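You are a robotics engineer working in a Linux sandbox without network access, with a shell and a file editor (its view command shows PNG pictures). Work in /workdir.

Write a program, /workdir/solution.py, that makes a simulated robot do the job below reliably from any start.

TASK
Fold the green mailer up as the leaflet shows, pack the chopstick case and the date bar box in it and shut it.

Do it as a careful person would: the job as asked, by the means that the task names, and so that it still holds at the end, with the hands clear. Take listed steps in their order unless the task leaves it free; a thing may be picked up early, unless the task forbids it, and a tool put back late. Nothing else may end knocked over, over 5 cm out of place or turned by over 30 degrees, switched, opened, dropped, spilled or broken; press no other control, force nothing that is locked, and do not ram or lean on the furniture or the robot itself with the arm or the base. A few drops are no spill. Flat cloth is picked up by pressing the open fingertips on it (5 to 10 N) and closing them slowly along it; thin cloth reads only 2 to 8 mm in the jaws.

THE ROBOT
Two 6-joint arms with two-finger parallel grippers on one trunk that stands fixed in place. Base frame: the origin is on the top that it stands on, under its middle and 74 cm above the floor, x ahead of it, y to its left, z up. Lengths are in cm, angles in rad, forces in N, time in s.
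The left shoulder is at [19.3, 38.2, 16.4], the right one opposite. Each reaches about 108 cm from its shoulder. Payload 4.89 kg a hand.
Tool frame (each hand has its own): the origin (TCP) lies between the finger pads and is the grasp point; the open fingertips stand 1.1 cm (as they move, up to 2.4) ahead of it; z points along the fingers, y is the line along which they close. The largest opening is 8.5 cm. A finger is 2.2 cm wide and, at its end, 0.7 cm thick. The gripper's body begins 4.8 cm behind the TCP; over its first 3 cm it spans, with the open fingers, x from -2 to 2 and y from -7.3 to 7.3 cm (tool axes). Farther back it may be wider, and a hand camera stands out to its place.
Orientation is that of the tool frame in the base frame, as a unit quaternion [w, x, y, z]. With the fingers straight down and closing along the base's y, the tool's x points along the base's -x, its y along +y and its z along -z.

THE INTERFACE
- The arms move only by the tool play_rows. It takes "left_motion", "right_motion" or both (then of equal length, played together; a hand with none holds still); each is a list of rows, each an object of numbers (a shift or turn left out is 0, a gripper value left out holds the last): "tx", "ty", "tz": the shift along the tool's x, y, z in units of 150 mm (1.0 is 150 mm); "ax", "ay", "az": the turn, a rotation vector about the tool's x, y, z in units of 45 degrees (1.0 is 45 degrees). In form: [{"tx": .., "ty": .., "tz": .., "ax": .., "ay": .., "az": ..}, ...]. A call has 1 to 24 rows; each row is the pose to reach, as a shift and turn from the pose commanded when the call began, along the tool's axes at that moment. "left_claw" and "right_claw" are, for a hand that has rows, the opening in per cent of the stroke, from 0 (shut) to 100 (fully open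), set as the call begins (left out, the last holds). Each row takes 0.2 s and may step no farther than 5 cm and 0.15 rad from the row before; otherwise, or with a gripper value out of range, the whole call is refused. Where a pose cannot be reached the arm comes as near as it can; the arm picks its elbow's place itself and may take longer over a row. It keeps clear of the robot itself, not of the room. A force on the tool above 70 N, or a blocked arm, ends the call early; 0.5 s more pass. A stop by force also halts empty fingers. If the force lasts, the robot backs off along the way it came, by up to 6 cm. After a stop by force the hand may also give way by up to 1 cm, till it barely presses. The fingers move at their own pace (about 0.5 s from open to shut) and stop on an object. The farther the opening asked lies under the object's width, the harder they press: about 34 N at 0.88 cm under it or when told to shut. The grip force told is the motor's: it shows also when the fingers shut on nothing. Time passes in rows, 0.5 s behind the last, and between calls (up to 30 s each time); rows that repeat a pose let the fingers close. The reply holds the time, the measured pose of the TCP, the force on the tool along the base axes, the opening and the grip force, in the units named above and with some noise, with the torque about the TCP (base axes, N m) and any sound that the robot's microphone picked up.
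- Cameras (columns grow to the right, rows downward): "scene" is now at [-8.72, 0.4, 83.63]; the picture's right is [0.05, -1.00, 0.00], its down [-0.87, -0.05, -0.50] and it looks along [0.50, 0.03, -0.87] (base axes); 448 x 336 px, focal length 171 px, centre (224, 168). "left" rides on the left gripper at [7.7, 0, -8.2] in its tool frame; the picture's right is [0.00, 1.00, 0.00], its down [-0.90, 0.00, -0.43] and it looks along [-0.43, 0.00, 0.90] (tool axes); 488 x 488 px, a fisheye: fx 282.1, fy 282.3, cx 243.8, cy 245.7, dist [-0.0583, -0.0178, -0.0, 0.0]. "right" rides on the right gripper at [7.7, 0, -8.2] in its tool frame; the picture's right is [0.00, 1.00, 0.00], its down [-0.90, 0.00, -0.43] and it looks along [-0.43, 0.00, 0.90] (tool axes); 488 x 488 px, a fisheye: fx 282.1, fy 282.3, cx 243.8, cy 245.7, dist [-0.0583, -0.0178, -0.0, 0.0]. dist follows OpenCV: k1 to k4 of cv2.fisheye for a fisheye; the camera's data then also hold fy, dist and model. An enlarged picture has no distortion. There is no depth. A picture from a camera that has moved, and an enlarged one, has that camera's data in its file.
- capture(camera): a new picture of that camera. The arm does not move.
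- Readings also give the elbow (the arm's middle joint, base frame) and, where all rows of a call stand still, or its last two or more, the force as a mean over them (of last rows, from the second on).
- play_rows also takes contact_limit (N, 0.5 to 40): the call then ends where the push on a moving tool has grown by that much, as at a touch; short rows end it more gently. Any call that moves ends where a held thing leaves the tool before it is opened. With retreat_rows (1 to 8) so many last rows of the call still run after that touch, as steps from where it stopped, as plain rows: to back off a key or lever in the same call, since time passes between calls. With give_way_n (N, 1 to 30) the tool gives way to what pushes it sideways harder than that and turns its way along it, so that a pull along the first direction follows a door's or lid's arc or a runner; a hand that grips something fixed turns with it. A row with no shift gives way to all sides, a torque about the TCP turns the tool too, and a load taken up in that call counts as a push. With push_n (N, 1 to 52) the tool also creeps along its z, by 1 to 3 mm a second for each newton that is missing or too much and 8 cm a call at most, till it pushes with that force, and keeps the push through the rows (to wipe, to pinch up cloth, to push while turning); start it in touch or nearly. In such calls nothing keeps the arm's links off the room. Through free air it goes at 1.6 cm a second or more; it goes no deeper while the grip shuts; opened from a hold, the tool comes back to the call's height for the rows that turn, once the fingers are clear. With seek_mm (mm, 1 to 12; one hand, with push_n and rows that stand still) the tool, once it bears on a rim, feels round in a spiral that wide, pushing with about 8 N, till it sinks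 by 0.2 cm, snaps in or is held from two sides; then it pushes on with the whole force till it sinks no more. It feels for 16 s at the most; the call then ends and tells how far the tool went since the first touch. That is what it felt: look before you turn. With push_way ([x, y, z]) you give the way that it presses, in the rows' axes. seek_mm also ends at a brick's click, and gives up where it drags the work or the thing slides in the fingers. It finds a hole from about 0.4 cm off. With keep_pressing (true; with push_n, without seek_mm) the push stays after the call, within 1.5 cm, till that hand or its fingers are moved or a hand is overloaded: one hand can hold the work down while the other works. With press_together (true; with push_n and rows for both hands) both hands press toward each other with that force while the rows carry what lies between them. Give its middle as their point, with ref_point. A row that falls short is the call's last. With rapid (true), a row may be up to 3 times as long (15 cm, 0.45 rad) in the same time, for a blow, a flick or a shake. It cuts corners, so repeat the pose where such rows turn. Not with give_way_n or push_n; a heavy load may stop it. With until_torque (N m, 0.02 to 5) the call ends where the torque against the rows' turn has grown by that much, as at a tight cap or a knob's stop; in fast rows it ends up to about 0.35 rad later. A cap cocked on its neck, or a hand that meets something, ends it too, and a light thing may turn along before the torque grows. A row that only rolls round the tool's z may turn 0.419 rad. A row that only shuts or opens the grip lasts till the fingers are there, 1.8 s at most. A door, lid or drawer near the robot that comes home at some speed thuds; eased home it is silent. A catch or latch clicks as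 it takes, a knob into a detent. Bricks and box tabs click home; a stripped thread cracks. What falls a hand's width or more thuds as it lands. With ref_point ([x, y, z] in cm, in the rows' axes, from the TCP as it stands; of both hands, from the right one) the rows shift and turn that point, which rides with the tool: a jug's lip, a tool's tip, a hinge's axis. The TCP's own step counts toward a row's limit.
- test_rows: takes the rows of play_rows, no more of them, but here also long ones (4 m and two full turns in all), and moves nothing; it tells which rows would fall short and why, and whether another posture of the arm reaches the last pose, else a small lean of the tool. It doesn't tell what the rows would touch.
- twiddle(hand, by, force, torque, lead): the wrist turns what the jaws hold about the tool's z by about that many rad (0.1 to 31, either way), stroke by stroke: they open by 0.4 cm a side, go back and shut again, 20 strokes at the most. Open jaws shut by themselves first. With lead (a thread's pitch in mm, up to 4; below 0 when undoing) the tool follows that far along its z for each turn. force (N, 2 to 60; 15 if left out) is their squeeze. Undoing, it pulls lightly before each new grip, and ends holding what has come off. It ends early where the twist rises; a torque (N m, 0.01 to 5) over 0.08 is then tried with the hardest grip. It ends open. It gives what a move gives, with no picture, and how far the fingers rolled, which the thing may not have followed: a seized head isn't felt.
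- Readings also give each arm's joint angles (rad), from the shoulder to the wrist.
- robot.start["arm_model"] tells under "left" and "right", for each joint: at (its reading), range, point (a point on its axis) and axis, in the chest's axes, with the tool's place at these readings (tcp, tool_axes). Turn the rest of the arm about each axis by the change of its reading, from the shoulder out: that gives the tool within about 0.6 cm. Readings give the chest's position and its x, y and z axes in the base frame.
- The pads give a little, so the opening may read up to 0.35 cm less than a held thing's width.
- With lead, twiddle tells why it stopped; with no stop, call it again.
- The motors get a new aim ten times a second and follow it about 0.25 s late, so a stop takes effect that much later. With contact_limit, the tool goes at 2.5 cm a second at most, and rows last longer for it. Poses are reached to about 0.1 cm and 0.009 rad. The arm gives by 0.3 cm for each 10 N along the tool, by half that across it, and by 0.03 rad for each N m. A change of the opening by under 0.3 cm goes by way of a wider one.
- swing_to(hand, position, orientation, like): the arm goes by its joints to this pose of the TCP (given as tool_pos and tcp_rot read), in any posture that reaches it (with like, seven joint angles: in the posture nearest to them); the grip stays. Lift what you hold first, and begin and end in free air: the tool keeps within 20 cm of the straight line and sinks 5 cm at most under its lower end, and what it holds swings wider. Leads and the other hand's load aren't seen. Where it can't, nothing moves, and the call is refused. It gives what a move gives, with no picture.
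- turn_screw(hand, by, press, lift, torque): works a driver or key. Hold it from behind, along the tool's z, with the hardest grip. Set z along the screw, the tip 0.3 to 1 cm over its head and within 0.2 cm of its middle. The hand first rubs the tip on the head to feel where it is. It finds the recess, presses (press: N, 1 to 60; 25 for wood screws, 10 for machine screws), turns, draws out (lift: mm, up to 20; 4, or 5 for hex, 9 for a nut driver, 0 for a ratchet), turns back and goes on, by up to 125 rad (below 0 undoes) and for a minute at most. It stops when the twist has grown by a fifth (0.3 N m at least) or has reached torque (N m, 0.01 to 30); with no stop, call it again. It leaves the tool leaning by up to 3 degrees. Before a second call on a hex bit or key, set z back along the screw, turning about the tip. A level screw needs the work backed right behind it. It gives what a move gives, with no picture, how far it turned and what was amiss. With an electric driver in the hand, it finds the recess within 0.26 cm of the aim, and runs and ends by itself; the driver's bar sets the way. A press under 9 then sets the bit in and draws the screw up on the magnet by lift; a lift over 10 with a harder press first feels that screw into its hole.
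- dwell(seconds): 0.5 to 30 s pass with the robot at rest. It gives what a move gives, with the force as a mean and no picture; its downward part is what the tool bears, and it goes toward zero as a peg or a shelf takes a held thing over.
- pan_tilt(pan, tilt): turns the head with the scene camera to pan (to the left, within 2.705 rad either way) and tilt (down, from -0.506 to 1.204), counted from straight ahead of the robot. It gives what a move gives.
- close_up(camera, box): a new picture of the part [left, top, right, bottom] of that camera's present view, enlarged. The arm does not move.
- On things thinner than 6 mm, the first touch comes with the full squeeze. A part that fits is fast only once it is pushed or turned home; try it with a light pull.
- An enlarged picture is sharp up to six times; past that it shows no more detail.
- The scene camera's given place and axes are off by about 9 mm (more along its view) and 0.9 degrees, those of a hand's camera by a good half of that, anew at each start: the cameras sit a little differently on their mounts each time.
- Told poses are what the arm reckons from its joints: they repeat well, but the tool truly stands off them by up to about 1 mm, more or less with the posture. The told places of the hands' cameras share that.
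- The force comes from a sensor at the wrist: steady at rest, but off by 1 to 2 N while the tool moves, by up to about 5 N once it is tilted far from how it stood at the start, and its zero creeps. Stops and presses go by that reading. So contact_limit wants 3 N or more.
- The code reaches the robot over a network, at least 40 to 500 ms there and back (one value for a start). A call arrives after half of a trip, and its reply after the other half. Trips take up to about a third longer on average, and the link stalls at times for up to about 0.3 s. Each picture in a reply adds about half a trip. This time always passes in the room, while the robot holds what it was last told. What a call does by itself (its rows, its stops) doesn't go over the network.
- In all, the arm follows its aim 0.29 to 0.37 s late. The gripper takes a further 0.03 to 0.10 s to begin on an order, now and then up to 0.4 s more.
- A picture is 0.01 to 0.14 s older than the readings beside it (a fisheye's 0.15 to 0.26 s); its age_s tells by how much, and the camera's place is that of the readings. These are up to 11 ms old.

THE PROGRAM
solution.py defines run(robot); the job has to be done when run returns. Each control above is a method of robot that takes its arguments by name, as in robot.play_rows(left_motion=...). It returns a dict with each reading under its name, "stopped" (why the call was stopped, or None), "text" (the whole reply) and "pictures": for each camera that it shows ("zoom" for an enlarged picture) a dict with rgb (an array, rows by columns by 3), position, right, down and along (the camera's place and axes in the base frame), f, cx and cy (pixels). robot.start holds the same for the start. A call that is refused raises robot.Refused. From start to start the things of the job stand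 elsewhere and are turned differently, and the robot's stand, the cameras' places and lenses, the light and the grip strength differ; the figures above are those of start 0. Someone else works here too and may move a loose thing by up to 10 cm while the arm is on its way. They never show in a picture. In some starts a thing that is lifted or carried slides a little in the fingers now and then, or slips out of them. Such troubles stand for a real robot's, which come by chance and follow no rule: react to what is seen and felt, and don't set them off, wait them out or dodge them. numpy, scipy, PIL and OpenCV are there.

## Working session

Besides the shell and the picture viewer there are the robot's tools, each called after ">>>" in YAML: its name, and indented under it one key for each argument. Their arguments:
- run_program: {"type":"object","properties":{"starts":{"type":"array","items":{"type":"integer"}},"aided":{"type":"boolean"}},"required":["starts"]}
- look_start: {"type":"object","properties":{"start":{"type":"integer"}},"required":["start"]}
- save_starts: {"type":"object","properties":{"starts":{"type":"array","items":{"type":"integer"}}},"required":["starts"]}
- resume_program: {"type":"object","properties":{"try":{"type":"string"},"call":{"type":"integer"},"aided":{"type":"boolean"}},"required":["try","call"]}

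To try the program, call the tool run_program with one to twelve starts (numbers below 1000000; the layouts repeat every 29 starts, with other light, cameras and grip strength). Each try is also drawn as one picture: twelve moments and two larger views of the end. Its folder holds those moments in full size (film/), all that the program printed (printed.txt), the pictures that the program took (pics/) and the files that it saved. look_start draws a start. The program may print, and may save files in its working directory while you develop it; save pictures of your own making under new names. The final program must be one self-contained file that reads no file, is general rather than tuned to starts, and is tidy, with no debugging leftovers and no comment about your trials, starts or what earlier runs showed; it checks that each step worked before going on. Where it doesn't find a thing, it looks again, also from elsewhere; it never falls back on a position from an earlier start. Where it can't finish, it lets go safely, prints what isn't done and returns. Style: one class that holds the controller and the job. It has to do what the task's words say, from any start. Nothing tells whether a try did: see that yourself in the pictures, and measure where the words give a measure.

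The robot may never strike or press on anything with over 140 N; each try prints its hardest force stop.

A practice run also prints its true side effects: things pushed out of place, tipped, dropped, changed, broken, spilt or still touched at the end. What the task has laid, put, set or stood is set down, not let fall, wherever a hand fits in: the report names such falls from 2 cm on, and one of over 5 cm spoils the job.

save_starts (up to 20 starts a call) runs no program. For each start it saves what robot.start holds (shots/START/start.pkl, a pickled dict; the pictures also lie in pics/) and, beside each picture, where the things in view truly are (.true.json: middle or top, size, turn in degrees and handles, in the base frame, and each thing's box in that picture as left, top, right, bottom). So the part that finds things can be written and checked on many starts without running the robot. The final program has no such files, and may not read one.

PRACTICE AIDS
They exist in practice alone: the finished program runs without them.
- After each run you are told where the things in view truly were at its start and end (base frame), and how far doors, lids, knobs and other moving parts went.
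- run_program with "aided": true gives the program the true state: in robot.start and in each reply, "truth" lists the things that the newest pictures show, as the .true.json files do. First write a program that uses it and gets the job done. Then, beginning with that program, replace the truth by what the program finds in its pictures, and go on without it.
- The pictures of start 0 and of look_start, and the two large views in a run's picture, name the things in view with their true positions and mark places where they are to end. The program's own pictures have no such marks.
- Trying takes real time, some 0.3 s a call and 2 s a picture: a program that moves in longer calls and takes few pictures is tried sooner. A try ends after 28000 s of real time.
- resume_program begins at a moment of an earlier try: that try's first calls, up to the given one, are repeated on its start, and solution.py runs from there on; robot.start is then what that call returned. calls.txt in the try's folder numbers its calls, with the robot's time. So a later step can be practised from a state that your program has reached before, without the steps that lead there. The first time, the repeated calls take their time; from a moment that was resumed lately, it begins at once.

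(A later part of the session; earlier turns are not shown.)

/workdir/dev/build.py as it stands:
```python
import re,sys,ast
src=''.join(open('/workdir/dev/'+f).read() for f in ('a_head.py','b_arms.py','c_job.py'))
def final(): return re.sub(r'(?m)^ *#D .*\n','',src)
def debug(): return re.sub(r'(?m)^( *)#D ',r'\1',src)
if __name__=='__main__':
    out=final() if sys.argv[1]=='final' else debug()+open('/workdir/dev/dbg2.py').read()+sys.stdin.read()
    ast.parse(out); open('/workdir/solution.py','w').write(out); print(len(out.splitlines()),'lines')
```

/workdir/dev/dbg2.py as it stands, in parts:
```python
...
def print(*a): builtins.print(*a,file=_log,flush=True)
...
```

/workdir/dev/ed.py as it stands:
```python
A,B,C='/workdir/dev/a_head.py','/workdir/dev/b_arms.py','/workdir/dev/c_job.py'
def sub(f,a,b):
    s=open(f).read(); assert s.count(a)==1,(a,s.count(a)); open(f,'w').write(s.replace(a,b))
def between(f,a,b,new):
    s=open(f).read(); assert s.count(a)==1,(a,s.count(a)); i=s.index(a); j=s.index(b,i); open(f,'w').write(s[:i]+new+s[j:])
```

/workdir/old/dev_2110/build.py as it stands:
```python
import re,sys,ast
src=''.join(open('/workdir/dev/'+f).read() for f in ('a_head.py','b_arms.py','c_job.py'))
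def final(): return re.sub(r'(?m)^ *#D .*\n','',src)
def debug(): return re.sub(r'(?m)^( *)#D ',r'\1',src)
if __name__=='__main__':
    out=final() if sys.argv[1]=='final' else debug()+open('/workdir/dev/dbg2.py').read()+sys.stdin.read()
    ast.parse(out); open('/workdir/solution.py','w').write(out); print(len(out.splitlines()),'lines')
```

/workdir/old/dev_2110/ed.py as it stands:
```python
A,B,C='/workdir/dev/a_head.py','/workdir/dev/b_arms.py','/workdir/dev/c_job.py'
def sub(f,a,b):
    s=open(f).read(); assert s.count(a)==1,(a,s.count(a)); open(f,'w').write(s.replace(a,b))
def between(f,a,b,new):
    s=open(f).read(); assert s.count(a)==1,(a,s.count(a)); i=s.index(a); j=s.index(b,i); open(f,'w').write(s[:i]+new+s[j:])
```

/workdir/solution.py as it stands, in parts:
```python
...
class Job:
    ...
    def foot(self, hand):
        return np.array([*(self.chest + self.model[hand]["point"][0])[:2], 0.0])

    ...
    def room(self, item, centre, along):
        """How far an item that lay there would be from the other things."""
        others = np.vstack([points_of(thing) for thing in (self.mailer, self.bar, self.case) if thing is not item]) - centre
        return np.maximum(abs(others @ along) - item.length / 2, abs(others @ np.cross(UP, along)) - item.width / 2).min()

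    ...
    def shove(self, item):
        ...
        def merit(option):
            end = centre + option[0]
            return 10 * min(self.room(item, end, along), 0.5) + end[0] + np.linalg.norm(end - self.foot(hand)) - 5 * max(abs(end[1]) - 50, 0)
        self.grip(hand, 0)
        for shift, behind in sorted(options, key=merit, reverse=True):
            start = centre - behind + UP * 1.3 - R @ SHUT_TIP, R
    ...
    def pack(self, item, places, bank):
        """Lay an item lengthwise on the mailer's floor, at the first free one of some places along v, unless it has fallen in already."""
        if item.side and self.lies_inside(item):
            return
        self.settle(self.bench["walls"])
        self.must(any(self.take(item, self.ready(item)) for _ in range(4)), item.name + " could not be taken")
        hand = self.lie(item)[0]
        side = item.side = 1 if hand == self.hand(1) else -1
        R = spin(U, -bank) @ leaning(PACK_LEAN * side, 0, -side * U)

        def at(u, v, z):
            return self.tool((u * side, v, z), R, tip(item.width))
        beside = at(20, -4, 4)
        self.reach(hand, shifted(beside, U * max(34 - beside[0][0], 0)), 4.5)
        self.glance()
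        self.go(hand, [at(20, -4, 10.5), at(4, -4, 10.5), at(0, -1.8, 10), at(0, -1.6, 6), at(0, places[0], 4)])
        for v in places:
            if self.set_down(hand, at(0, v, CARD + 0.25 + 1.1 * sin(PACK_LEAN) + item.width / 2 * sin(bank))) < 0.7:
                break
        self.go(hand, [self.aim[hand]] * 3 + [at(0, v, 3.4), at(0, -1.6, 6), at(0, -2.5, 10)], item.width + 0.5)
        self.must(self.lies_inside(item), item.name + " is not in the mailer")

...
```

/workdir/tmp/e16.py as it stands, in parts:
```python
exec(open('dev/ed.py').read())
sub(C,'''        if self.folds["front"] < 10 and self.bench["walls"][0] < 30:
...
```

```bash
cd /workdir && sed -n 816,1100p solution.py
```

```text
    # ---- bringing the mailer to the bench

    def hold_down(self, hand, u, v, camera, width, force=26.0, lean=0.0):
        """Pin the mailer to the table with the open fingertips; the wrist may lean toward the camera's side."""
        def at(z):
            return self.tool((u, v, CARD + z + 1.1 * sin(lean)), axes(DOWN * cos(lean) - camera * sin(lean), camera), tip(width))
        self.reach(hand, at(0.6), 14, width, loose=not self.held)
        idle = self.push(hand)[2]
        self.go(hand, self.route(hand, [at(-0.04 * force)], 0.28))
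        self.must(self.push(hand)[2] - idle > 0.6 * force, "nothing is under the holding fingers")

    def pry(self, hand, crease, out, length, force, height=14.0):
        """Lift a flat panel by the friction of the shut fingers on its edge."""
        R = axes(DOWN, out)
        roll = self.follow(hand, line(self.aim[hand], self.tool(crease + out * (length + 2), R)))[-1][6]
        twist = np.degrees(np.clip(roll, 0.05 - ROLL_RANGE, ROLL_RANGE - 0.05) - roll)
        R, half = R @ spin(UP, twist * self.folds["flip"]), 1.1 * cos(twist) + 0.7 * abs(sin(twist))

        def at(r, z):
            return self.tool(crease + out * (r + half) + UP * z, R)
        self.reach(hand, at(length + 0.8, 0.5), height, 0)
        idle, r = self.push(hand) @ out, length - 0.1
        self.go(hand, [at(length + d, z) for d, z in ((0.75, 0.25), (0.6, 0.05), (0.4, -0.05), (0.15, -0.05), (-0.1, -0.05))])
        for _ in range(6):
            missing = force - (self.push(hand) @ out - idle)
            if abs(missing) < 0.15 * force:
                break
            r -= GIVE * missing
            self.go(hand, [at(r, -0.05)])
        self.must(abs(missing) < 0.3 * force, "the panel's edge was not felt")
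        off = r + GIVE * (force - missing) - length
        self.folds.update(zip("xy", self.at(out * off)))
        r -= off
        self.go(hand, [at(r * cos(a), r * sin(a) - 0.03) for a in (2, 5, 9, 14, 20, 27, 35, 43, 51, 60)])
        self.go(hand, [at((length + 0.6) * cos(60), (length + 0.6) * sin(60)), at(length + 0.7, length * sin(60))])

    def slide(self, place, hold):
        """Slide the mailer to a place, a wide turn within the free table; hold gives the poses of the hands on it."""
        start = np.array([self.folds[key] for key in PLACE])
        way = np.array(place) - start
        way[2] = wrap(way[2])
        places, paths = [], []
        for share in sweep(0, 1, 1 / max(np.hypot(*way[:2]) / 1.2, abs(way[2]) / 2.3, 1)):
            self.folds.update(zip(PLACE, start + way * share))
            if abs(way[2]) > 40:
                self.folds["x"] -= max(points_of(self.mailer)[:, 0].max() - self.far_edge, 0)
            places.append({key: self.folds[key] for key in PLACE})
            paths.append(hold())
        try:
            self.go_both({hand: [poses[hand] for poses in paths] for hand in paths[0]})
        finally:  # the mailer has come as far as the hands have
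            misses = [sum(np.linalg.norm(a - b) for hand in poses for a, b in zip(poses[hand], self.aim[hand])) for poses in paths]
            self.folds.update(places[np.argmin(misses)])

    def haul(self, places, middle, out, half, lean=0.0):
        """Squeeze the mailer between both hands' shut fingers, by edges this far out from a middle, and slide it."""
        ways = {HANDS[int((self.frame @ way)[1] < 0)]: way for way in (out, -out)}

        def fingers(gap, height=0.0):
            return {hand: self.tool(middle + way * (half + 1.1 + gap) + UP * height, leaning(0.6 * lean * way[0], -lean, way))
                    for hand, way in ways.items()}

        def both(*stops):
            self.go_both({hand: [fingers(*stop)[hand] for stop in stops] for hand in HANDS})

        def squeeze():
            return np.mean([self.push(hand) @ way for hand, way in ways.items()])
        for hand, pose in fingers(1.8, 0.6).items():
            self.reach(hand, pose, 14, 0, loose=True)
        both((1.6, 0.25), (1.2, 0.05), (0.8, 0), (0.5, 0))
        idle = squeeze()
        for gap in np.arange(0.1, -0.75, -0.1):
            both((gap, 0), (gap, 0))
            if squeeze() - idle > 3.5:
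                break
        self.must(squeeze() - idle > 2, "the mailer was not felt between the fingers")
        for place in places:
            self.slide(place, partial(fingers, gap))
        both((0.8, 0), (1.3, 1), (1.3 + lean / 8, 10))
        self.park(-1, 1)
        self.look()

    def turn_round(self):
        """If the flat blank's front wall lies toward the mast, swing it round: first by the flap, then by a side wall."""
        flip = self.folds["flip"]
        if sin(self.folds["yaw"]) < -0.75:
            places = (self.folds["x"] - 1, -5 * flip, self.folds["yaw"]), (16.3, -8 * flip, 90 - 123 * flip)
            self.haul(places, 26.9 * V + 0.08 * UP, U, 8.7)
        if sin(self.folds["yaw"]) < 0.3:
            self.haul([(21.5, -4 * flip, 90 - 30 * flip)], 19.6 * U + 0.08 * UP, V, 6.0)

    def handle(self, slope=0.0):
        """The pinch on the upright front wall, with the base sloping up from the back crease."""
        point = -4, HALF_V * (1 - 2 * cos(slope)), 4 + 2 * HALF_V * sin(slope)
        return {self.hand(-1): self.tool(point, axes(DOWN, -U))}

    def tilt(self, slopes):
        hand = self.hand(-1)
        self.go(hand, [self.handle(slope)[hand] for slope in slopes])

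    def fetch(self, place):
        """Pinch the front wall, lifting it first if it is down, and draw the mailer to a place by it."""
        holder, hand = self.hand(1), self.hand(-1)

        def pad(angle, gap=0.0):
            point = -4, -HALF_V - WALL * cos(angle) - 0.15 * sin(angle) - gap + 2.5, min(WALL * sin(angle) - 1.1, 4.0)
            return self.tool(point, axes(DOWN, -U), tip(5))
        if self.folds["front"] < 70:
            lean = self.folds["flip"] * (0.4 * wrap(self.folds["yaw"] - 90) - 0.6 * self.folds["y"]) + 3  # keeps the wrists apart
            self.hold_down(holder, 3.5, 2.2 if self.folds["back"] < 20 else 0, U, 6, lean=np.clip(lean, 0, 22))
            self.must(self.look(hands=[hand]) < 0.8, "the mailer has moved")
            if self.folds["front"] < 10:
                self.pry(hand, np.array([2.5, -HALF_V, 0]), -V, WALL, 12)
            start = max(self.folds["front"] - 15, 20)
            self.folds["front"] = max(self.folds["front"], 45)
            self.reach(hand, pad(start, 0.6), 9, 5)
            self.go(hand, [pad(angle) for angle in sweep(start, 70, 8)])
        else:
            self.reach(hand, self.handle()[hand], 14, 5, loose=True)
        self.tilt([0])
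        self.pinch(hand, "the front wall")
        if self.folds["front"] < 70:
            self.go(holder, [shifted(self.aim[holder], UP * 4), shifted(self.aim[holder], UP * 12 + self.frame @ U * 4)])
        self.reach(holder, self.station(holder, (42, max(self.folds["y"] * self.folds["flip"], 0) + 22, 19), DOWN, V))
        self.slide(place, lambda: self.handle(1.5))
        self.tilt([0])

    def settle(self, place):
        """Bring the mailer to a place if it lies off it."""
        if np.hypot(self.folds["x"] - place[0], self.folds["y"] - place[1]) < 2 and abs(wrap(self.folds["yaw"] - place[2])) < 7:
            return
        if self.folds["lid"] > 20:
            self.haul([place], 2.5 * UP, U, HALF_U + 0.1, 35)
        else:
            self.fetch(place)
            self.let_go(self.hand(-1), 4)
            self.park(-1, 1)
            self.look("back", "front")

    # ---- front and back walls

    def break_back(self):
        """Break the back crease by tipping the base up on the pinned back wall."""
        hand = self.hand(1)
        self.hold_down(hand, 5.5, 10.4, V, 6)
        self.tilt(np.linspace(0, 76, 17))
        self.folds["back"] = 30
        self.wait(3)
        self.tilt(np.linspace(76, 30, 8))
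        self.go(hand, [shifted(self.aim[hand], UP * 13)])

    def fold_back(self):
        """Get a finger behind a wing, and fold lid and base up toward each other."""
        hand, R = self.hand(1), leaning(0, 25, U)
        front = R[:, 1] * np.sign(-R[1, 1])

        def behind(angle, gap=0.0):
            point = np.array([12.6, HALF_V + 16 * cos(angle) + 0.15 * sin(angle), 0.15 + 16 * sin(angle)])
            return self.tool(point - front * (0.75 + gap), R)
        self.slide(self.bench["back"], lambda: self.handle(30))
        self.reach(hand, behind(16, 3.2), 20, 0)
        self.tilt(np.linspace(30, 0, 8))
        self.go(hand, [behind(16, gap) for gap in (2, 1, 0)])
        lid = np.linspace(16, 90, 18)
        base = [self.handle(slope)[self.hand(-1)] for slope in np.interp(lid, [16, 30, 45, 65, 90], [0, 10, 25, 38, 45])]
        self.go_both({hand: [behind(angle) for angle in lid], self.hand(-1): base})
        self.folds["back"] = 63
        self.wait(6)
        self.tilt(np.linspace(45, 1.5, 8))
        self.go(hand, [behind(angle) for angle in np.linspace(90, 52, 6)])
        out = shifted(self.aim[hand], self.frame @ U * 3)
        self.go(hand, [out, (out[0] + self.frame @ (U * 3 - V), self.tool((0, 0, 0), leaning(0, 8, U))[1])])
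        self.park(1)
        self.slide(self.bench["walls"], lambda: self.handle(1.5))
        self.tilt([0])

    def against(self, crease, out, length, angle, camera=1):
        """The shut fingers, upright, against a panel that stands at this angle."""
        if angle <= 90:
            r, z = length * cos(angle), length * sin(angle) - 1
        else:
            r, z = (length - 1) * cos(angle), 0.15 + (length - 1) * sin(angle) - 0.3 * cos(angle)
        return self.tool(crease + out * (r + 0.15 * sin(angle) + 1.1) + UP * z, axes(DOWN, out * camera))

    def fold_front(self):
        """Fold the front wall well past upright, so that it stays up."""
        hand = self.hand(-1)

        def front(angle):
            return self.against(np.array([-6, -HALF_V, 0]), -V, WALL, angle, -1)
        self.hold_down(self.hand(1), 5, 3, -V, 6)
        self.let_go(hand, 5, 7)
        self.reach(hand, front(22), 11, 0)
        self.go(hand, [front(angle) for angle in sweep(22, 144, 10)])
        self.folds["front"] = 82
        self.wait(8)
        self.go(hand, [front(angle) for angle in sweep(144, 60, 15)])
        self.park(-1)

    def fold_walls(self):
        self.turn_round()
        self.fetch(self.bench["walls"])
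        if self.folds["back"] < 20:
            self.break_back()
        elif self.folds["back"] < 52:
            self.tilt(np.linspace(0, 30, 8))
        if self.folds["back"] < 52:
            self.fold_back()
        self.fold_front()

    # ---- ears and side walls

    def tuck_ear(self, side, end):
        """Sweep an ear (end: -1 front, +1 back) round its crease till it lies against its wall."""
        hand, turns = self.hand(side), [0, 30, 60, 90, 120, 145, 170]
        if end < 0:  # the wall's angle, where the finger meets the ear (out and up), and how the wrist leans (u and v)
            keys = [[84, 84, 84, 82, 76, 68, 64], [4.6] * 7, [2.6, 2.4, 1.9, 1.4, 1.4, 1.4, 1.4],
                    [0, 8, 15, 22, 25, 18, 10], [20, 20, 16, 5, -8, -18, -15]]
        else:
            keys = [[84, 84, 84, 80, 72, 62, 56], [5.2, 5, 4.8, 4.6, 4.6, 4.6, 4.6], [1.4] * 7,
                    [27, 28, 28, 25, 25, 18, 10], [-20, -18, -14, -8, -10, -18, -15]]

        def finger(turn, gap=0.0):
            wall, radius, height, lean_u, lean_v = (np.interp(turn, turns, key) for key in keys)
            up, inward = np.array([0, end * cos(wall), sin(wall)]), np.array([0, -end * sin(wall), cos(wall)])
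            back = side * U * sin(turn) - inward * cos(turn)
            point = np.array([10 * side, HALF_V * end, 0.15]) + radius * (side * U * cos(turn) + inward * sin(turn))
            point += up * max(height - point[2], 0.3) / up[2]
            R = leaning(side * lean_u, end * lean_v, side * U)
            return self.tool(point + back * (0.15 + 1.1 * abs(back @ R[:, 0]) + 0.75 * abs(back @ R[:, 1]) + gap), R)
        if end > 0:
            self.reach(hand, self.tool((18.5 * side, 10.8, 2), leaning(10 * side, -20, side * U)), 12, 0)
            self.go(hand, [shifted(finger(0, 3.4), UP * 0.6), finger(0, 1)])
        else:
            self.reach(hand, finger(0, 2.6), 12, 0)
        self.go(hand, [finger(0, 1)] + [finger(turn) for turn in np.linspace(0, 160, 14)])
        self.folds["front ear" if end < 0 else "back ear", side] = 90
        self.wait(3)
        R = leaning(side * 12, 0, side * U)
        self.go(hand, [finger(145)] + [self.tool((u * side, v * end, z), R) for u, v, z in ((5.4, 1.8, 2), (4.4, 0.5, 2), (5.5, 0, 9))])

    def steady(self, side):
        """Pin the mailer with this side's hand: by that side's wall if it is built, else by the floor."""
        self.settle(self.bench["walls"])
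        if self.folds["inner", side] > 60 and self.folds["outer", side] > 75:
            self.pinch_side(side)
            self.go(self.hand(side), [self.side_pinch(side, -depth) for depth in (0.25, 0.5, 0.7)])
        else:
            self.hold_down(self.hand(side), 6.5 * side, 0, side * U, 7, 22)

    def tuck_ears(self, side):
        self.steady(-side)
        for end, name in ((1, "back ear"), (-1, "front ear")):
            if self.folds[name, side] < 70:
                self.tuck_ear(side, end)
        self.park(side)

    def raise_side(self, side):
        """Break the creases of a side's inner and outer wall, so that both stand up a little."""
        hand, out = self.hand(side), side * U
        self.steady(-side)
        if self.folds["inner", side] < 60:
            if self.folds["inner", side] < 10:
                self.pry(hand, 17.72 * out, out, 6.6, 9, 12)
            else:
                self.reach(hand, self.against(17.72 * out - V, out, 7.2, 10), 12, 0)
            self.go(hand, [self.against(17.72 * out - V, out, 6.6, angle) for angle in np.linspace(18, 180, 18)])
            self.folds.update({("top", side): 11, ("inner", side): 84})
            self.wait(3)
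            self.go(hand, [self.against(17.72 * out - V, out, 6.6, angle) for angle in np.linspace(180, 70, 6)])
        if self.folds["outer", side] < 10:
            self.pry(hand, HALF_U * out, out, 7.5, 7, 0 if self.aim[hand][0][2] < 12 else 12)
        else:
            self.reach(hand, self.against(HALF_U * out - V, out, 8.5, 12), 14, 0)
        self.go(hand, [self.against(HALF_U * out - V, out, 7.4, angle) for angle in np.linspace(20, 89, 8)])
        self.folds["outer", side] = 46
        self.wait(2)
        self.go(hand, [self.tool(out * 19 + UP * 6.5, axes(DOWN, out))])
        if self.folds["outer", -side] < 75:
            self.nudge_front(side)
        self.park(side)

    def nudge_front(self, side):
        """Set the front wall upright again."""
```

```bash
cd /workdir && sed -n 1100,1340p solution.py
```

```text
        """Set the front wall upright again."""
        def at(v):
            return self.tool((6 * side, v - 1.25, 4.6), axes(DOWN, -V))
        self.reach(self.hand(side), at(-10.2), 12, 0)
        self.go(self.hand(side), [at(v) for v in (-9, -8, -7.2, -6.6, -6.2, -6.2, -6.2, -6.2, -6.2, -7, -8)])
        self.folds["front"] = 83

    def hold_back_wall(self, side):
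        """Pinch a back ear, raise the back wall by it and pin the mailer down with it."""
        def ear(wall, back=0.0):
            up, inward = np.array([0, cos(wall), sin(wall)]), np.array([0, -sin(wall), cos(wall)])
            R = leaning(0, 76 - wall, -V)
            return self.tool(np.array([10 * side, HALF_V, 0.15]) + 4.0 * inward + 0.15 * up - back * R[:, 2], R)
        self.settle(self.bench["walls"])
        hand, rest = self.hand(side), self.folds["back"]
        self.reach(hand, ear(rest, 7), 14, 3, loose=True)
        self.go(hand, [ear(rest, 3.5), ear(rest)])
        self.pinch(hand, "the back ear")
        self.go(hand, [ear(wall) for wall in sweep(rest, 86, 4.2)] + [ear(86, -d) for d in (0.3, 0.6, 0.9)])
        self.folds["back"] = 87

    def straddle(self, side, u, z, lean, width, forward=16):
        """The open jaws across a side wall, by the outer finger's tip."""
        R = spin(U, forward) @ leaning(side * lean, 0, -V)
        return self.tool((side * u, 2.7, z), R, tip(width) + V * side * np.sign(R[0, 1]) * width / 2)

    def press_tabs(self, side):
        """Shut the jaws on a side wall, lean them forward and bear on its top. Whether both tabs have clicked home."""
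        hand, straddle = self.hand(side), partial(self.straddle, side)
        for width in (3.9, 2.9, 1.9, 1.0):
            self.go(hand, [straddle(10.55, 3.6, 0, width)], max(width - 1, 0))
        self.folds["top", side] = 30
        leans = [straddle(10.9, z, 0, 1.8, lean) for z, lean in ((3.6, 16), (3.6, 16), (3.5, 25), (3.3, 34), (3.1, 42))]
        self.go(hand, leans, 1.8)
        self.go(hand, [straddle(10.5, 3.1, 0, 1, 42)] * 3, 0.9)
        z = 3.0
        for width in (0.9,) * 6 + (1.4, 0, 1.4, 0.9):
            z -= np.clip(GIVE * (53 - self.push(hand)[2]), -0.3, 0.45)
            self.play({hand: [straddle(10.5, z, 0, 1, 42)] * 3}, width)
            if self.heard.count("click") > 1:
                return True
        self.go(hand, [straddle(10.5, z, 0, 1, 42) for z in (2.0, 2.6)])
        self.go(hand, leans[::-1], 1.8)
        self.go(hand, [straddle(10.75, 3.6, 0, width) for width in (2.8, 3.9, 4.9)], 4.9)
        return False

    def roll_side(self, side):
        """Raise a side wall, roll its inner wall over the ears and press its two tabs home."""
        hand, straddle = self.hand(side), partial(self.straddle, side)
        if self.folds["back"] < 80 or self.folds["outer", -side] < 75:
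            self.hold_back_wall(-side)
        else:
            self.steady(-side)
        start = (17.2, 3.4, 10) if self.folds["top", side] < 20 else (15.4, 3.4, 3)
        self.reach(hand, straddle(*start, STROKE), 16, STROKE)
        rising = [straddle(HALF_U + 5.7 * cos(a) + 0.15 * sin(a), 0.15 + 5.7 * sin(a), 14, STROKE) for a in (35, 45, 55, 65, 75, 83)]
        self.go(hand, rising + [straddle(10.85, 6.1, 30, STROKE)])
        for width in (7.3, 6.1, 4.9):
            self.go(hand, [straddle(10.85, 6.1, 30, width)], width)
        self.go(hand, [straddle(10.75, z, lean, 4.9) for z, lean in ((6.0, 24), (5.8, 18), (5.4, 12), (4.8, 7), (4.2, 3), (3.6, 0))])
        locked = any(self.press_tabs(side) for _ in range(3))
        self.let_go(hand, 2.5 if locked else STROKE)
        self.let_go(self.hand(-side))
        self.must(locked, "a side wall's tabs have not clicked home")
        self.folds.update({("outer", side): 90, ("top", side): 85, ("inner", side): 95, "front": 85})

    # ---- the lid

    @staticmethod
    def on_lid(shut, u, along, out=0.0):
        """A point by the lid, along it from its crease and out from its inner face, and those two ways."""
        way, inward = np.array([0, -sin(shut), cos(shut)]), np.array([0, -cos(shut), -sin(shut)])
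        return np.array([u, HALF_V + 0.15, WALL + 0.15]) + along * way + out * inward, way, inward

    def side_pinch(self, side, back=0.0):
        R = leaning(0, -24, -V)
        return self.tool(np.array([10 * side, -1.5, 4.2]) - back * R[:, 2], R)

    def pinch_side(self, side):
        hand = self.hand(side)
        self.reach(hand, self.side_pinch(side, 5.2), 14, 3.5, loose=True)
        self.go(hand, [self.side_pinch(side)])
        self.pinch(hand, "a side wall", 3 * CARD)

    def fold_flap(self):
        """Crease the tuck flap while the other hand holds a side wall."""
        holder, hand, rest = self.hand(1), self.hand(-1), self.folds["back"] + self.folds["lid"] - 90

        def pinch(flap, radius=1.7):
            way = self.on_lid(flap + rest, 0, 0)[1]
            return self.tool(self.on_lid(rest, -4, LID)[0] + radius * way, axes(-way, -U))
        self.settle(self.bench["walls"])
        self.pinch_side(1)
        self.slide(self.bench["flap up"], lambda: {holder: self.side_pinch(1)})
        start = self.folds["flap"]
        self.reach(hand, pinch(start, 7.5), 29, 5)
        self.go(hand, [pinch(start)])
        self.pinch(hand, "the flap")
        self.go(hand, [pinch(flap) for flap in sweep(start, 50, 6)])
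        self.slide(self.bench["flap down"], lambda: {holder: self.side_pinch(1), hand: pinch(50)})
        self.go(hand, [pinch(flap) for flap in sweep(50, 100, 6)])
        self.folds["flap"] = 54
        self.wait(2)
        self.go(hand, [pinch(flap) for flap in np.linspace(100, 55, 8)])
        self.let_go(hand, 3)
        self.park(-1)
        self.slide(self.bench["wings"], lambda: {holder: self.side_pinch(1)})
        self.let_go(holder, 3.5)

    def fold_wings(self):
        """Crease the lid by its wings, fold them in, and lower them between the side walls."""
        def pinch(side, turn, shut, back=0.0):
            root, way, inward = self.on_lid(shut, 9.2 * side, 7.8)
            wing = side * U * cos(turn) + inward * sin(turn)
            R = axes(-way * cos(32) - wing * sin(32), -wing)
            return self.tool(root + 2.8 * wing - back * R[:, 2], R)

        def both(stops, width=None):
            self.go_both({self.hand(side): self.route(self.hand(side), [pinch(side, *stop) for stop in stops]) for side in (1, -1)}, width)
        rest = self.folds["back"] + self.folds["lid"] - 90
        if rest < 20:
            self.settle(self.bench["wings"])
        turns = {side: self.folds["wing", side] for side in (1, -1)}
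        for side, turn in turns.items():
            self.reach(self.hand(side), pinch(side, turn, rest, 5.5), 20, 4, loose=side > 0)
        self.go_both({self.hand(side): [pinch(side, turn, rest)] for side, turn in turns.items()})
        self.go_both({hand: [self.aim[hand]] * 3 for hand in HANDS}, 0)
        for hand in HANDS:
            self.note_load(hand, "a wing", CARD)
        if rest < 30:
            both([(0, shut) for shut in sweep(rest, 40, 6)])
            self.slide(self.bench["lid"], lambda: {self.hand(side): pinch(side, 0, 40) for side in (1, -1)})
            both([(0, shut) for shut in sweep(40, 72, 6)])
            self.folds["lid"] = 42
            self.wait(3)
            both([(0, shut) for shut in sweep(72, 30, 7)] + [(turn, np.interp(turn, [0, 40], [30, 18])) for turn in sweep(0, 96, 6)])
        else:
            self.go_both({self.hand(side): [pinch(side, turn, shut) for shut in sweep(rest, 18, 5)] for side, turn in turns.items()})
            both([(turn, 18) for turn in sweep(max(turns.values()), 96, 6)])
        self.folds.update({("wing", 1): 87, ("wing", -1): 87})
        both([(96, shut) for shut in sweep(18, 36, 5)] + [(94, 40), (94, 43)])
        self.wait(2)
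        both([(94, 43)] * 3, 1.8)
        both([(94, 43, back) for back in (2, 4, 6)])
        self.go_both({self.hand(side): [shifted(self.aim[self.hand(side)], self.frame @ U * 7 * side)] for side in (1, -1)})

    def tuck_flap(self):
        """Lead the flap in behind the front wall, press the lid shut and square the walls; the other hand backs the mailer."""
        backer, hand, width = self.hand(1), self.hand(-1), 5.0
        self.settle(self.bench["last"])
        rest = self.folds["lid"]

        def astride(lid, flap, gap=0.0):
            """One fingertip on the lid and the other on the flap, with the crease between them."""
            crease, way, _ = self.on_lid(lid, 0, LID + 0.15 * sin(flap / 2) / cos(flap / 2), -0.15)
            behind = np.interp(flap, [53, 90, 113], [2, 3, 5])
            ahead = np.sqrt(width ** 2 - (behind * sin(flap)) ** 2) - behind * cos(flap)
            a, b = crease - behind * way, crease + ahead * self.on_lid(lid + flap, 0, 0)[1]
            return self.tool((a + b) / 2, axes(np.cross(U, b - a), -U), tip(width) + UP * gap)

        def backing(u, gap, z):
            return self.tool((u, HALF_V + 1.4 + gap, z), leaning(35, 0, V))
        self.reach(backer, backing(2, 1.8, 5), 24, 0, loose=True)
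        self.go(backer, [backing(2, 0, 5)])
        self.reach(hand, astride(rest - 10, 50, 2), 23, width)
        if rest < 75:
            low = max(48, rest + 3)
            self.go(hand, [astride(lid, 52) for lid in sweep(rest - 10, low, 4)] + [astride(low, flap) for flap in sweep(52, 113, 7)])
            self.go(hand, [astride(lid, 113) for lid in sweep(low, 71, 3.3)])
            self.go(hand, [astride(np.interp(flap, [50, 113], [78, 71]), flap) for flap in np.linspace(113, -10, 16)])
        else:
            self.go(hand, [astride(rest - 10, -10, 1), astride(rest, -10)])
        self.folds.update({"lid": 90, "flap": 89, "back": 91})
        idle = self.push(hand)[2]
        for lids in ((82, 86, 89), (91,), (93,), (95,)):
            self.go(hand, [astride(lid, -10) for lid in lids])
            if self.push(hand)[2] - idle > 5:
                break
        self.wait(4)
        self.go(hand, [astride(lid, -10) for lid in (88, 80, 70)])
        front = partial(self.against, -3 * U - HALF_V * V, -V, WALL, camera=-1)
        self.reach(hand, front(65), 12, 0)
        self.go_both({hand: [front(angle) for angle in (72, 79, 85, 89, 91, 91, 91)],
                      backer: [backing(2, gap, 5) for gap in (0, 0, 0, -0.1, -0.2, -0.3, -0.3)]})
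        self.go_both({hand: [front(85), front(65)], backer: [backing(2, 0.5, 5), backing(2, 2.5, 6), backing(7, 2.5, 14)]})
        self.park(-1)

    # ---- the job

    def steps(self):
        """Each step's name, its action, and the least angle that some creases must show after it."""
        yield "clear the bench", self.clear_bench, {}
        yield "fold up the front and the back wall", self.fold_walls, {"back": 52, "front": 70}
        for side in (1, -1):
            yield "fold in two ears", partial(self.tuck_ears, side), {("back ear", side): 70, ("front ear", side): 70}
        for side in (-1, 1):
            yield "crease a side wall", partial(self.raise_side, side), {("outer", side): 30, ("inner", side): 60}
            yield "roll a side wall over its ears", partial(self.roll_side, side), {("outer", side): 80}
        yield "pack " + self.bar.name, self.pack_bar, {}
        yield "pack " + self.case.name, partial(self.pack, self.case, [-1.4, -2.0], 5), {}
        yield "fold the flap", self.fold_flap, {"lid": -20, "flap": 35}
        yield "fold in the wings", self.fold_wings, {"lid": 28, ("wing", 1): 72, ("wing", -1): 72}
        yield "shut the lid", self.tuck_flap, {"lid": 82, "flap": 70}

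    def do(self, action, wanted):
        """Do a step till the pictures show it done; after a mishap, start it again from what they show."""
        creases, self.heard = list(dict.fromkeys(["back", "front", *wanted])), ""

        def folded():
            return all(self.folds[crease] > least for crease, least in wanted.items())
        for _ in range(4):
            try:
                action()
                self.park(1, -1)
                left_at = dict(self.folds)
                self.look(*creases)
                for crease in creases:  # card only springs back
                    self.folds[crease] = min(self.folds[crease], left_at[crease] + 4)
                if folded():
                    return
            except (Trouble, self.robot.Refused) as trouble:
                print("Starting a step again:", trouble)
                self.clear()
                self.look(*creases)
                self.park(1, -1)
        self.must(wanted and folded(), "a step failed again and again")

    def work(self):
        todo = list(self.steps())
        try:
            self.survey()
            while todo:
                self.do(*todo[0][1:])
                del todo[0]
        except (Trouble, self.robot.Refused) as trouble:
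            print("Stopped because %s. Not done: %s." % (trouble, "; ".join(name for name, _, _ in todo)))
            self.clear()


def run(robot):
    Job(robot).work()
```

```bash
cd /workdir && python3 - <<'E'
exec(open('dev/ed.py').read())
sub(C,'''            end = centre + option[0]
            return 10 * min(self.room(item, end, along), 0.5) + end[0] + np.linalg.norm(end - self.foot(hand)) - 5 * max(abs(end[1]) - 50, 0)
''','''            end = centre + option[0]
            easy = end[0] + np.linalg.norm(end - self.foot(hand)) - 5 * max(abs(end[1]) - 50, 0)
            return easy + 10 * min(self.room(item, end, along), 0.5)
''')
sub(C,'''"""Lay an item lengthwise on the mailer's floor, at the first free one of some places along v, unless it has fallen in already."""''','''"""Lay an item lengthwise in the mailer, at the first free one of some places along v, unless it is in already."""''')
E
python3 dev/build.py final; awk 'length>140{print FILENAME": "FNR": "length}' solution.py; python3 -c "import ast;ast.parse(open('solution.py').read());print('ok')"; python3 -m pyflakes solution.py 2>&1 | head; cp solution.py tmp/final_053.py; md5sum solution.py
```

```text
1341 lines
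ok
python3.13: No module named pyflakes
09a3693cd911f562529cd697060af6b6  solution.py
```

>>> run_program:
  starts: [1012,1013,1014,1015,1016,1017,1018,1019,1020,1030,1038,1040]

```text
start 1012: the program ran to its end; ended at 804 s after 468 calls; force stops 0; side effects: none; picture: runs/053_start1012/film.png
truly, at the start (base frame, cm): green mailer middle [21.6, 3.8, 0.2], turned 92.0 degrees; chopstick case middle [19.6, -33.0, 1.0], turned -61.0 degrees; green mailer inside top [21.2, 3.8, 0.3], turned 92.0 degrees; date bar box middle [31.7, 33.7, 1.0], turned 55.0 degrees; green mailer left front ear middle [31.8, -8.6, 0.2], turned to -0.0 degrees (shut 90.0, open 0.0); green mailer front wall middle [31.4, 4.3, 0.2], turned to 0.0 degrees (shut 90.0, open 0.0); green mailer left wall top middle [22.4, -13.5, 0.2], turned to -0.0 degrees (shut 90.0, open 0.0); green mailer left inner wall middle [22.5, -17.2, 0.2], turned to -0.0 degrees (shut 90.0, open 0.0); green mailer left outer wall middle [22.2, -9.8, 0.2], turned to 0.0 degrees (shut 90.0, open 0.0); green mailer right front ear middle [30.7, 17.1, 0.2], turned to -0.0 degrees (shut 90.0, open 0.0)
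truly, at the end (base frame, cm): green mailer right wall top middle [30.8, 10.3, 6.8], turned to 91.0 degrees (shut 90.0, open 0.0); green mailer left wall top middle [29.2, -9.6, 6.8], turned to 91.2 degrees (shut 90.0, open 0.0); green mailer right outer wall middle [30.9, 10.7, 3.5], turned to 89.6 degrees (shut 90.0, open 0.0); green mailer right lid wing middle [30.6, 9.6, 4.1], turned to 88.1 degrees (shut 90.0, open 0.0); green mailer right inner wall middle [30.8, 10.0, 3.5], turned to 89.4 degrees (shut 90.0, open 0.0); green mailer left outer wall middle [29.1, -10.0, 3.5], turned to 89.6 degrees (shut 90.0, open 0.0); green mailer left lid wing middle [29.1, -8.9, 4.1], turned to 88.1 degrees (shut 90.0, open 0.0); green mailer left inner wall middle [29.2, -9.3, 3.5], turned to 89.2 degrees (shut 90.0, open 0.0); green mailer lid middle [29.9, 0.4, 6.6], turned to 92.0 degrees (shut 90.0, open 0.0); green mailer front wall middle [36.5, -0.2, 3.5], turned to 87.1 degrees (shut 90.0, open 0.0); green mailer tuck flap middle [36.1, -0.2, 3.4], turned to 87.5 degrees (shut 90.0, open 0.0); green mailer back wall middle [23.6, 0.9, 3.5], turned to 90.2 degrees (shut 90.0, open 0.0)
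truly, parts that move: green mailer left front ear turns from 90 (shut) to 0 (open) degrees: -0 at the start, -10.5 to 157.9 on the way, 89.5 at the end; green mailer front wall turns from 90 (shut) to 0 (open) degrees: 0 at the start, 0 to 140 on the way, 87.1 at the end; green mailer left wall top turns from 90 (shut) to 0 (open) degrees: -0 at the start, -0 to 96.8 on the way, 91.2 at the end; green mailer left inner wall turns from 90 (shut) to 0 (open) degrees: -0 at the start, -0 to 154.2 on the way, 89.2 at the end; green mailer left outer wall turns from 90 (shut) to 0 (open) degrees: 0 at the start, 0 to 90.5 on the way, 89.6 at the end; green mailer right front ear turns from 90 (shut) to 0 (open) degrees: -0 at the start, -10.5 to 158.2 on the way, 89.5 at the end; green mailer right inner wall turns from 90 (shut) to 0 (open) degrees: 0 at the start, 0 to 154.2 on the way, 89.4 at the end; green mailer right wall top turns from 90 (shut) to 0 (open) degrees: 0 at the start, 0 to 96.8 on the way, 91 at the end
Starting a step again: the chopstick case has slipped out of the jaws

start 1013: the program ran to its end; ended at 882 s after 398 calls; force stops 0; side effects: none; picture: runs/053_start1013/film.png
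truly, at the start (base frame, cm): green mailer middle [28.6, -5.1, 0.2], turned 67.0 degrees; chopstick case middle [28.5, -36.7, 1.0], turned 162.0 degrees; green mailer inside top [28.2, -5.0, 0.3], turned 67.0 degrees; date bar box middle [1.4, 19.9, 1.0], turned 26.0 degrees; green mailer right front ear middle [42.5, 2.9, 0.2], turned to -0.0 degrees (shut 90.0, open 0.0); green mailer right inner wall middle [36.8, 14.2, 0.2], turned to 0.0 degrees (shut 90.0, open 0.0); green mailer right wall top middle [35.4, 10.9, 0.2], turned to 0.0 degrees (shut 90.0, open 0.0); green mailer right outer wall middle [34.0, 7.5, 0.2], turned to 0.0 degrees (shut 90.0, open 0.0); green mailer front wall middle [37.5, -8.9, 0.2], turned to 0.0 degrees (shut 90.0, open 0.0); green mailer left front ear middle [32.3, -20.7, 0.2], turned to -0.0 degrees (shut 90.0, open 0.0); green mailer right back ear middle [24.8, 10.5, 0.2], turned to 0.0 degrees (shut 90.0, open 0.0)
truly, at the end (base frame, cm): green mailer right wall top middle [36.8, 10.1, 6.9], turned to 89.4 degrees (shut 90.0, open 0.0); green mailer left wall top middle [36.1, -10.0, 6.9], turned to 89.4 degrees (shut 90.0, open 0.0); green mailer right outer wall middle [36.8, 10.4, 3.5], turned to 89.6 degrees (shut 90.0, open 0.0); green mailer right lid wing middle [36.5, 9.3, 4.1], turned to 88.1 degrees (shut 90.0, open 0.0); green mailer left outer wall middle [36.1, -10.3, 3.5], turned to 89.6 degrees (shut 90.0, open 0.0); green mailer left lid wing middle [35.8, -9.2, 4.1], turned to 88.1 degrees (shut 90.0, open 0.0); green mailer right inner wall middle [36.8, 9.7, 3.6], turned to 90.9 degrees (shut 90.0, open 0.0); green mailer left inner wall middle [36.1, -9.6, 3.6], turned to 91.0 degrees (shut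 90.0, open 0.0); green mailer lid middle [36.2, 0.1, 6.6], turned to 93.1 degrees (shut 90.0, open 0.0); green mailer front wall middle [42.8, -0.2, 3.5], turned to 90.0 degrees (shut 90.0, open 0.0); green mailer tuck flap middle [42.5, -0.1, 3.4], turned to 86.4 degrees (shut 90.0, open 0.0); green mailer back wall middle [30.0, 0.3, 3.5], turned to 89.0 degrees (shut 90.0, open 0.0)
truly, parts that move: green mailer right front ear turns from 90 (shut) to 0 (open) degrees: -0 at the start, -10.4 to 160.3 on the way, 89.5 at the end; green mailer right inner wall turns from 90 (shut) to 0 (open) degrees: 0 at the start, 0 to 154.2 on the way, 90.9 at the end; green mailer right wall top turns from 90 (shut) to 0 (open) degrees: 0 at the start, 0 to 95.1 on the way, 89.4 at the end; green mailer right outer wall turns from 90 (shut) to 0 (open) degrees: 0 at the start, -0.2 to 90.4 on the way, 89.6 at the end; green mailer front wall turns from 90 (shut) to 0 (open) degrees: 0 at the start, 0 to 140 on the way, 90 at the end; green mailer left front ear turns from 90 (shut) to 0 (open) degrees: -0 at the start, -10.4 to 158.9 on the way, 89.5 at the end; green mailer right back ear turns from 90 (shut) to 0 (open) degrees: 0 at the start, 0 to 157.9 on the way, 89.6 at the end; green mailer left wall top turns from 90 (shut) to 0 (open) degrees: 0 at the start, -0.1 to 95.1 on the way, 89.4 at the end

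start 1014: the program ran to its end; ended at 866 s after 476 calls; force stops 0; side effects: none; picture: runs/053_start1014/film.png
truly, at the start (base frame, cm): green mailer middle [23.6, -2.6, 0.2], turned 62.0 degrees; chopstick case middle [27.0, -38.5, 1.0], turned -168.0 degrees; green mailer inside top [23.2, -2.4, 0.3], turned 62.0 degrees; date bar box middle [21.8, 37.3, 1.0], turned 86.0 degrees; green mailer front wall middle [32.2, -7.1, 0.2], turned to 0.0 degrees (shut 90.0, open 0.0); green mailer left front ear middle [26.1, -18.4, 0.2], turned to -0.0 degrees (shut 90.0, open 0.0); green mailer right inner wall middle [33.4, 16.0, 0.2], turned to 0.0 degrees (shut 90.0, open 0.0); green mailer right front ear middle [38.1, 4.3, 0.2], turned to -0.0 degrees (shut 90.0, open 0.0); green mailer right wall top middle [31.7, 12.8, 0.2], turned to 0.0 degrees (shut 90.0, open 0.0); green mailer right outer wall middle [30.0, 9.5, 0.2], turned to 0.0 degrees (shut 90.0, open 0.0); green mailer left outer wall middle [17.2, -14.7, 0.2], turned to 0.0 degrees (shut 90.0, open 0.0)
truly, at the end (base frame, cm): green mailer right wall top middle [32.5, 10.1, 6.8], turned to 91.5 degrees (shut 90.0, open 0.0); green mailer left wall top middle [31.8, -9.9, 6.8], turned to 91.4 degrees (shut 90.0, open 0.0); green mailer right outer wall middle [32.5, 10.4, 3.5], turned to 89.6 degrees (shut 90.0, open 0.0); green mailer right lid wing middle [32.3, 9.4, 4.1], turned to 88.1 degrees (shut 90.0, open 0.0); green mailer left outer wall middle [31.8, -10.3, 3.5], turned to 89.6 degrees (shut 90.0, open 0.0); green mailer left lid wing middle [31.6, -9.2, 4.1], turned to 88.1 degrees (shut 90.0, open 0.0); green mailer right inner wall middle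 [32.5, 9.8, 3.5], turned to 88.9 degrees (shut 90.0, open 0.0); green mailer left inner wall middle [31.8, -9.6, 3.5], turned to 89.0 degrees (shut 90.0, open 0.0); green mailer lid middle [31.9, 0.1, 6.6], turned to 92.3 degrees (shut 90.0, open 0.0); green mailer front wall middle [38.6, -0.1, 3.5], turned to 89.3 degrees (shut 90.0, open 0.0); green mailer tuck flap middle [38.2, -0.1, 3.4], turned to 87.2 degrees (shut 90.0, open 0.0); green mailer back wall middle [25.7, 0.3, 3.5], turned to 89.8 degrees (shut 90.0, open 0.0)
truly, parts that move: green mailer front wall turns from 90 (shut) to 0 (open) degrees: 0 at the start, 0 to 141.4 on the way, 89.3 at the end; green mailer left front ear turns from 90 (shut) to 0 (open) degrees: -0 at the start, -13.3 to 158.6 on the way, 89.6 at the end; green mailer right inner wall turns from 90 (shut) to 0 (open) degrees: 0 at the start, 0 to 154.2 on the way, 88.9 at the end; green mailer right front ear turns from 90 (shut) to 0 (open) degrees: -0 at the start, -13.3 to 157.7 on the way, 89.6 at the end; green mailer right wall top turns from 90 (shut) to 0 (open) degrees: 0 at the start, -0.1 to 97 on the way, 91.5 at the end; green mailer right outer wall turns from 90 (shut) to 0 (open) degrees: 0 at the start, -0.1 to 90.4 on the way, 89.6 at the end; green mailer left outer wall turns from 90 (shut) to 0 (open) degrees: 0 at the start, 0 to 90.5 on the way, 89.6 at the end; green mailer right back ear turns from 90 (shut) to 0 (open) degrees: 0 at the start, 0 to 160.4 on the way, 89.6 at the end

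start 1015: the program ran to its end; ended at 882 s after 497 calls; force stops 0; side effects: none; picture: runs/053_start1015/film.png
truly, at the start (base frame, cm): green mailer middle [25.3, 2.1, 0.2], turned 79.0 degrees; chopstick case middle [20.5, -36.6, 1.0], turned 145.0 degrees; green mailer inside top [24.9, 2.2, 0.3], turned 79.0 degrees; date bar box middle [19.1, 33.5, 1.0], turned 45.0 degrees; green mailer right front ear middle [37.2, 12.9, 0.2], turned to -0.0 degrees (shut 90.0, open 0.0); green mailer right inner wall middle [29.2, 22.7, 0.2], turned to 0.0 degrees (shut 90.0, open 0.0); green mailer right wall top middle [28.6, 19.2, 0.2], turned to 0.0 degrees (shut 90.0, open 0.0); green mailer right outer wall middle [27.9, 15.5, 0.2], turned to 0.0 degrees (shut 90.0, open 0.0); green mailer front wall middle [34.9, 0.3, 0.2], turned to 0.0 degrees (shut 90.0, open 0.0)
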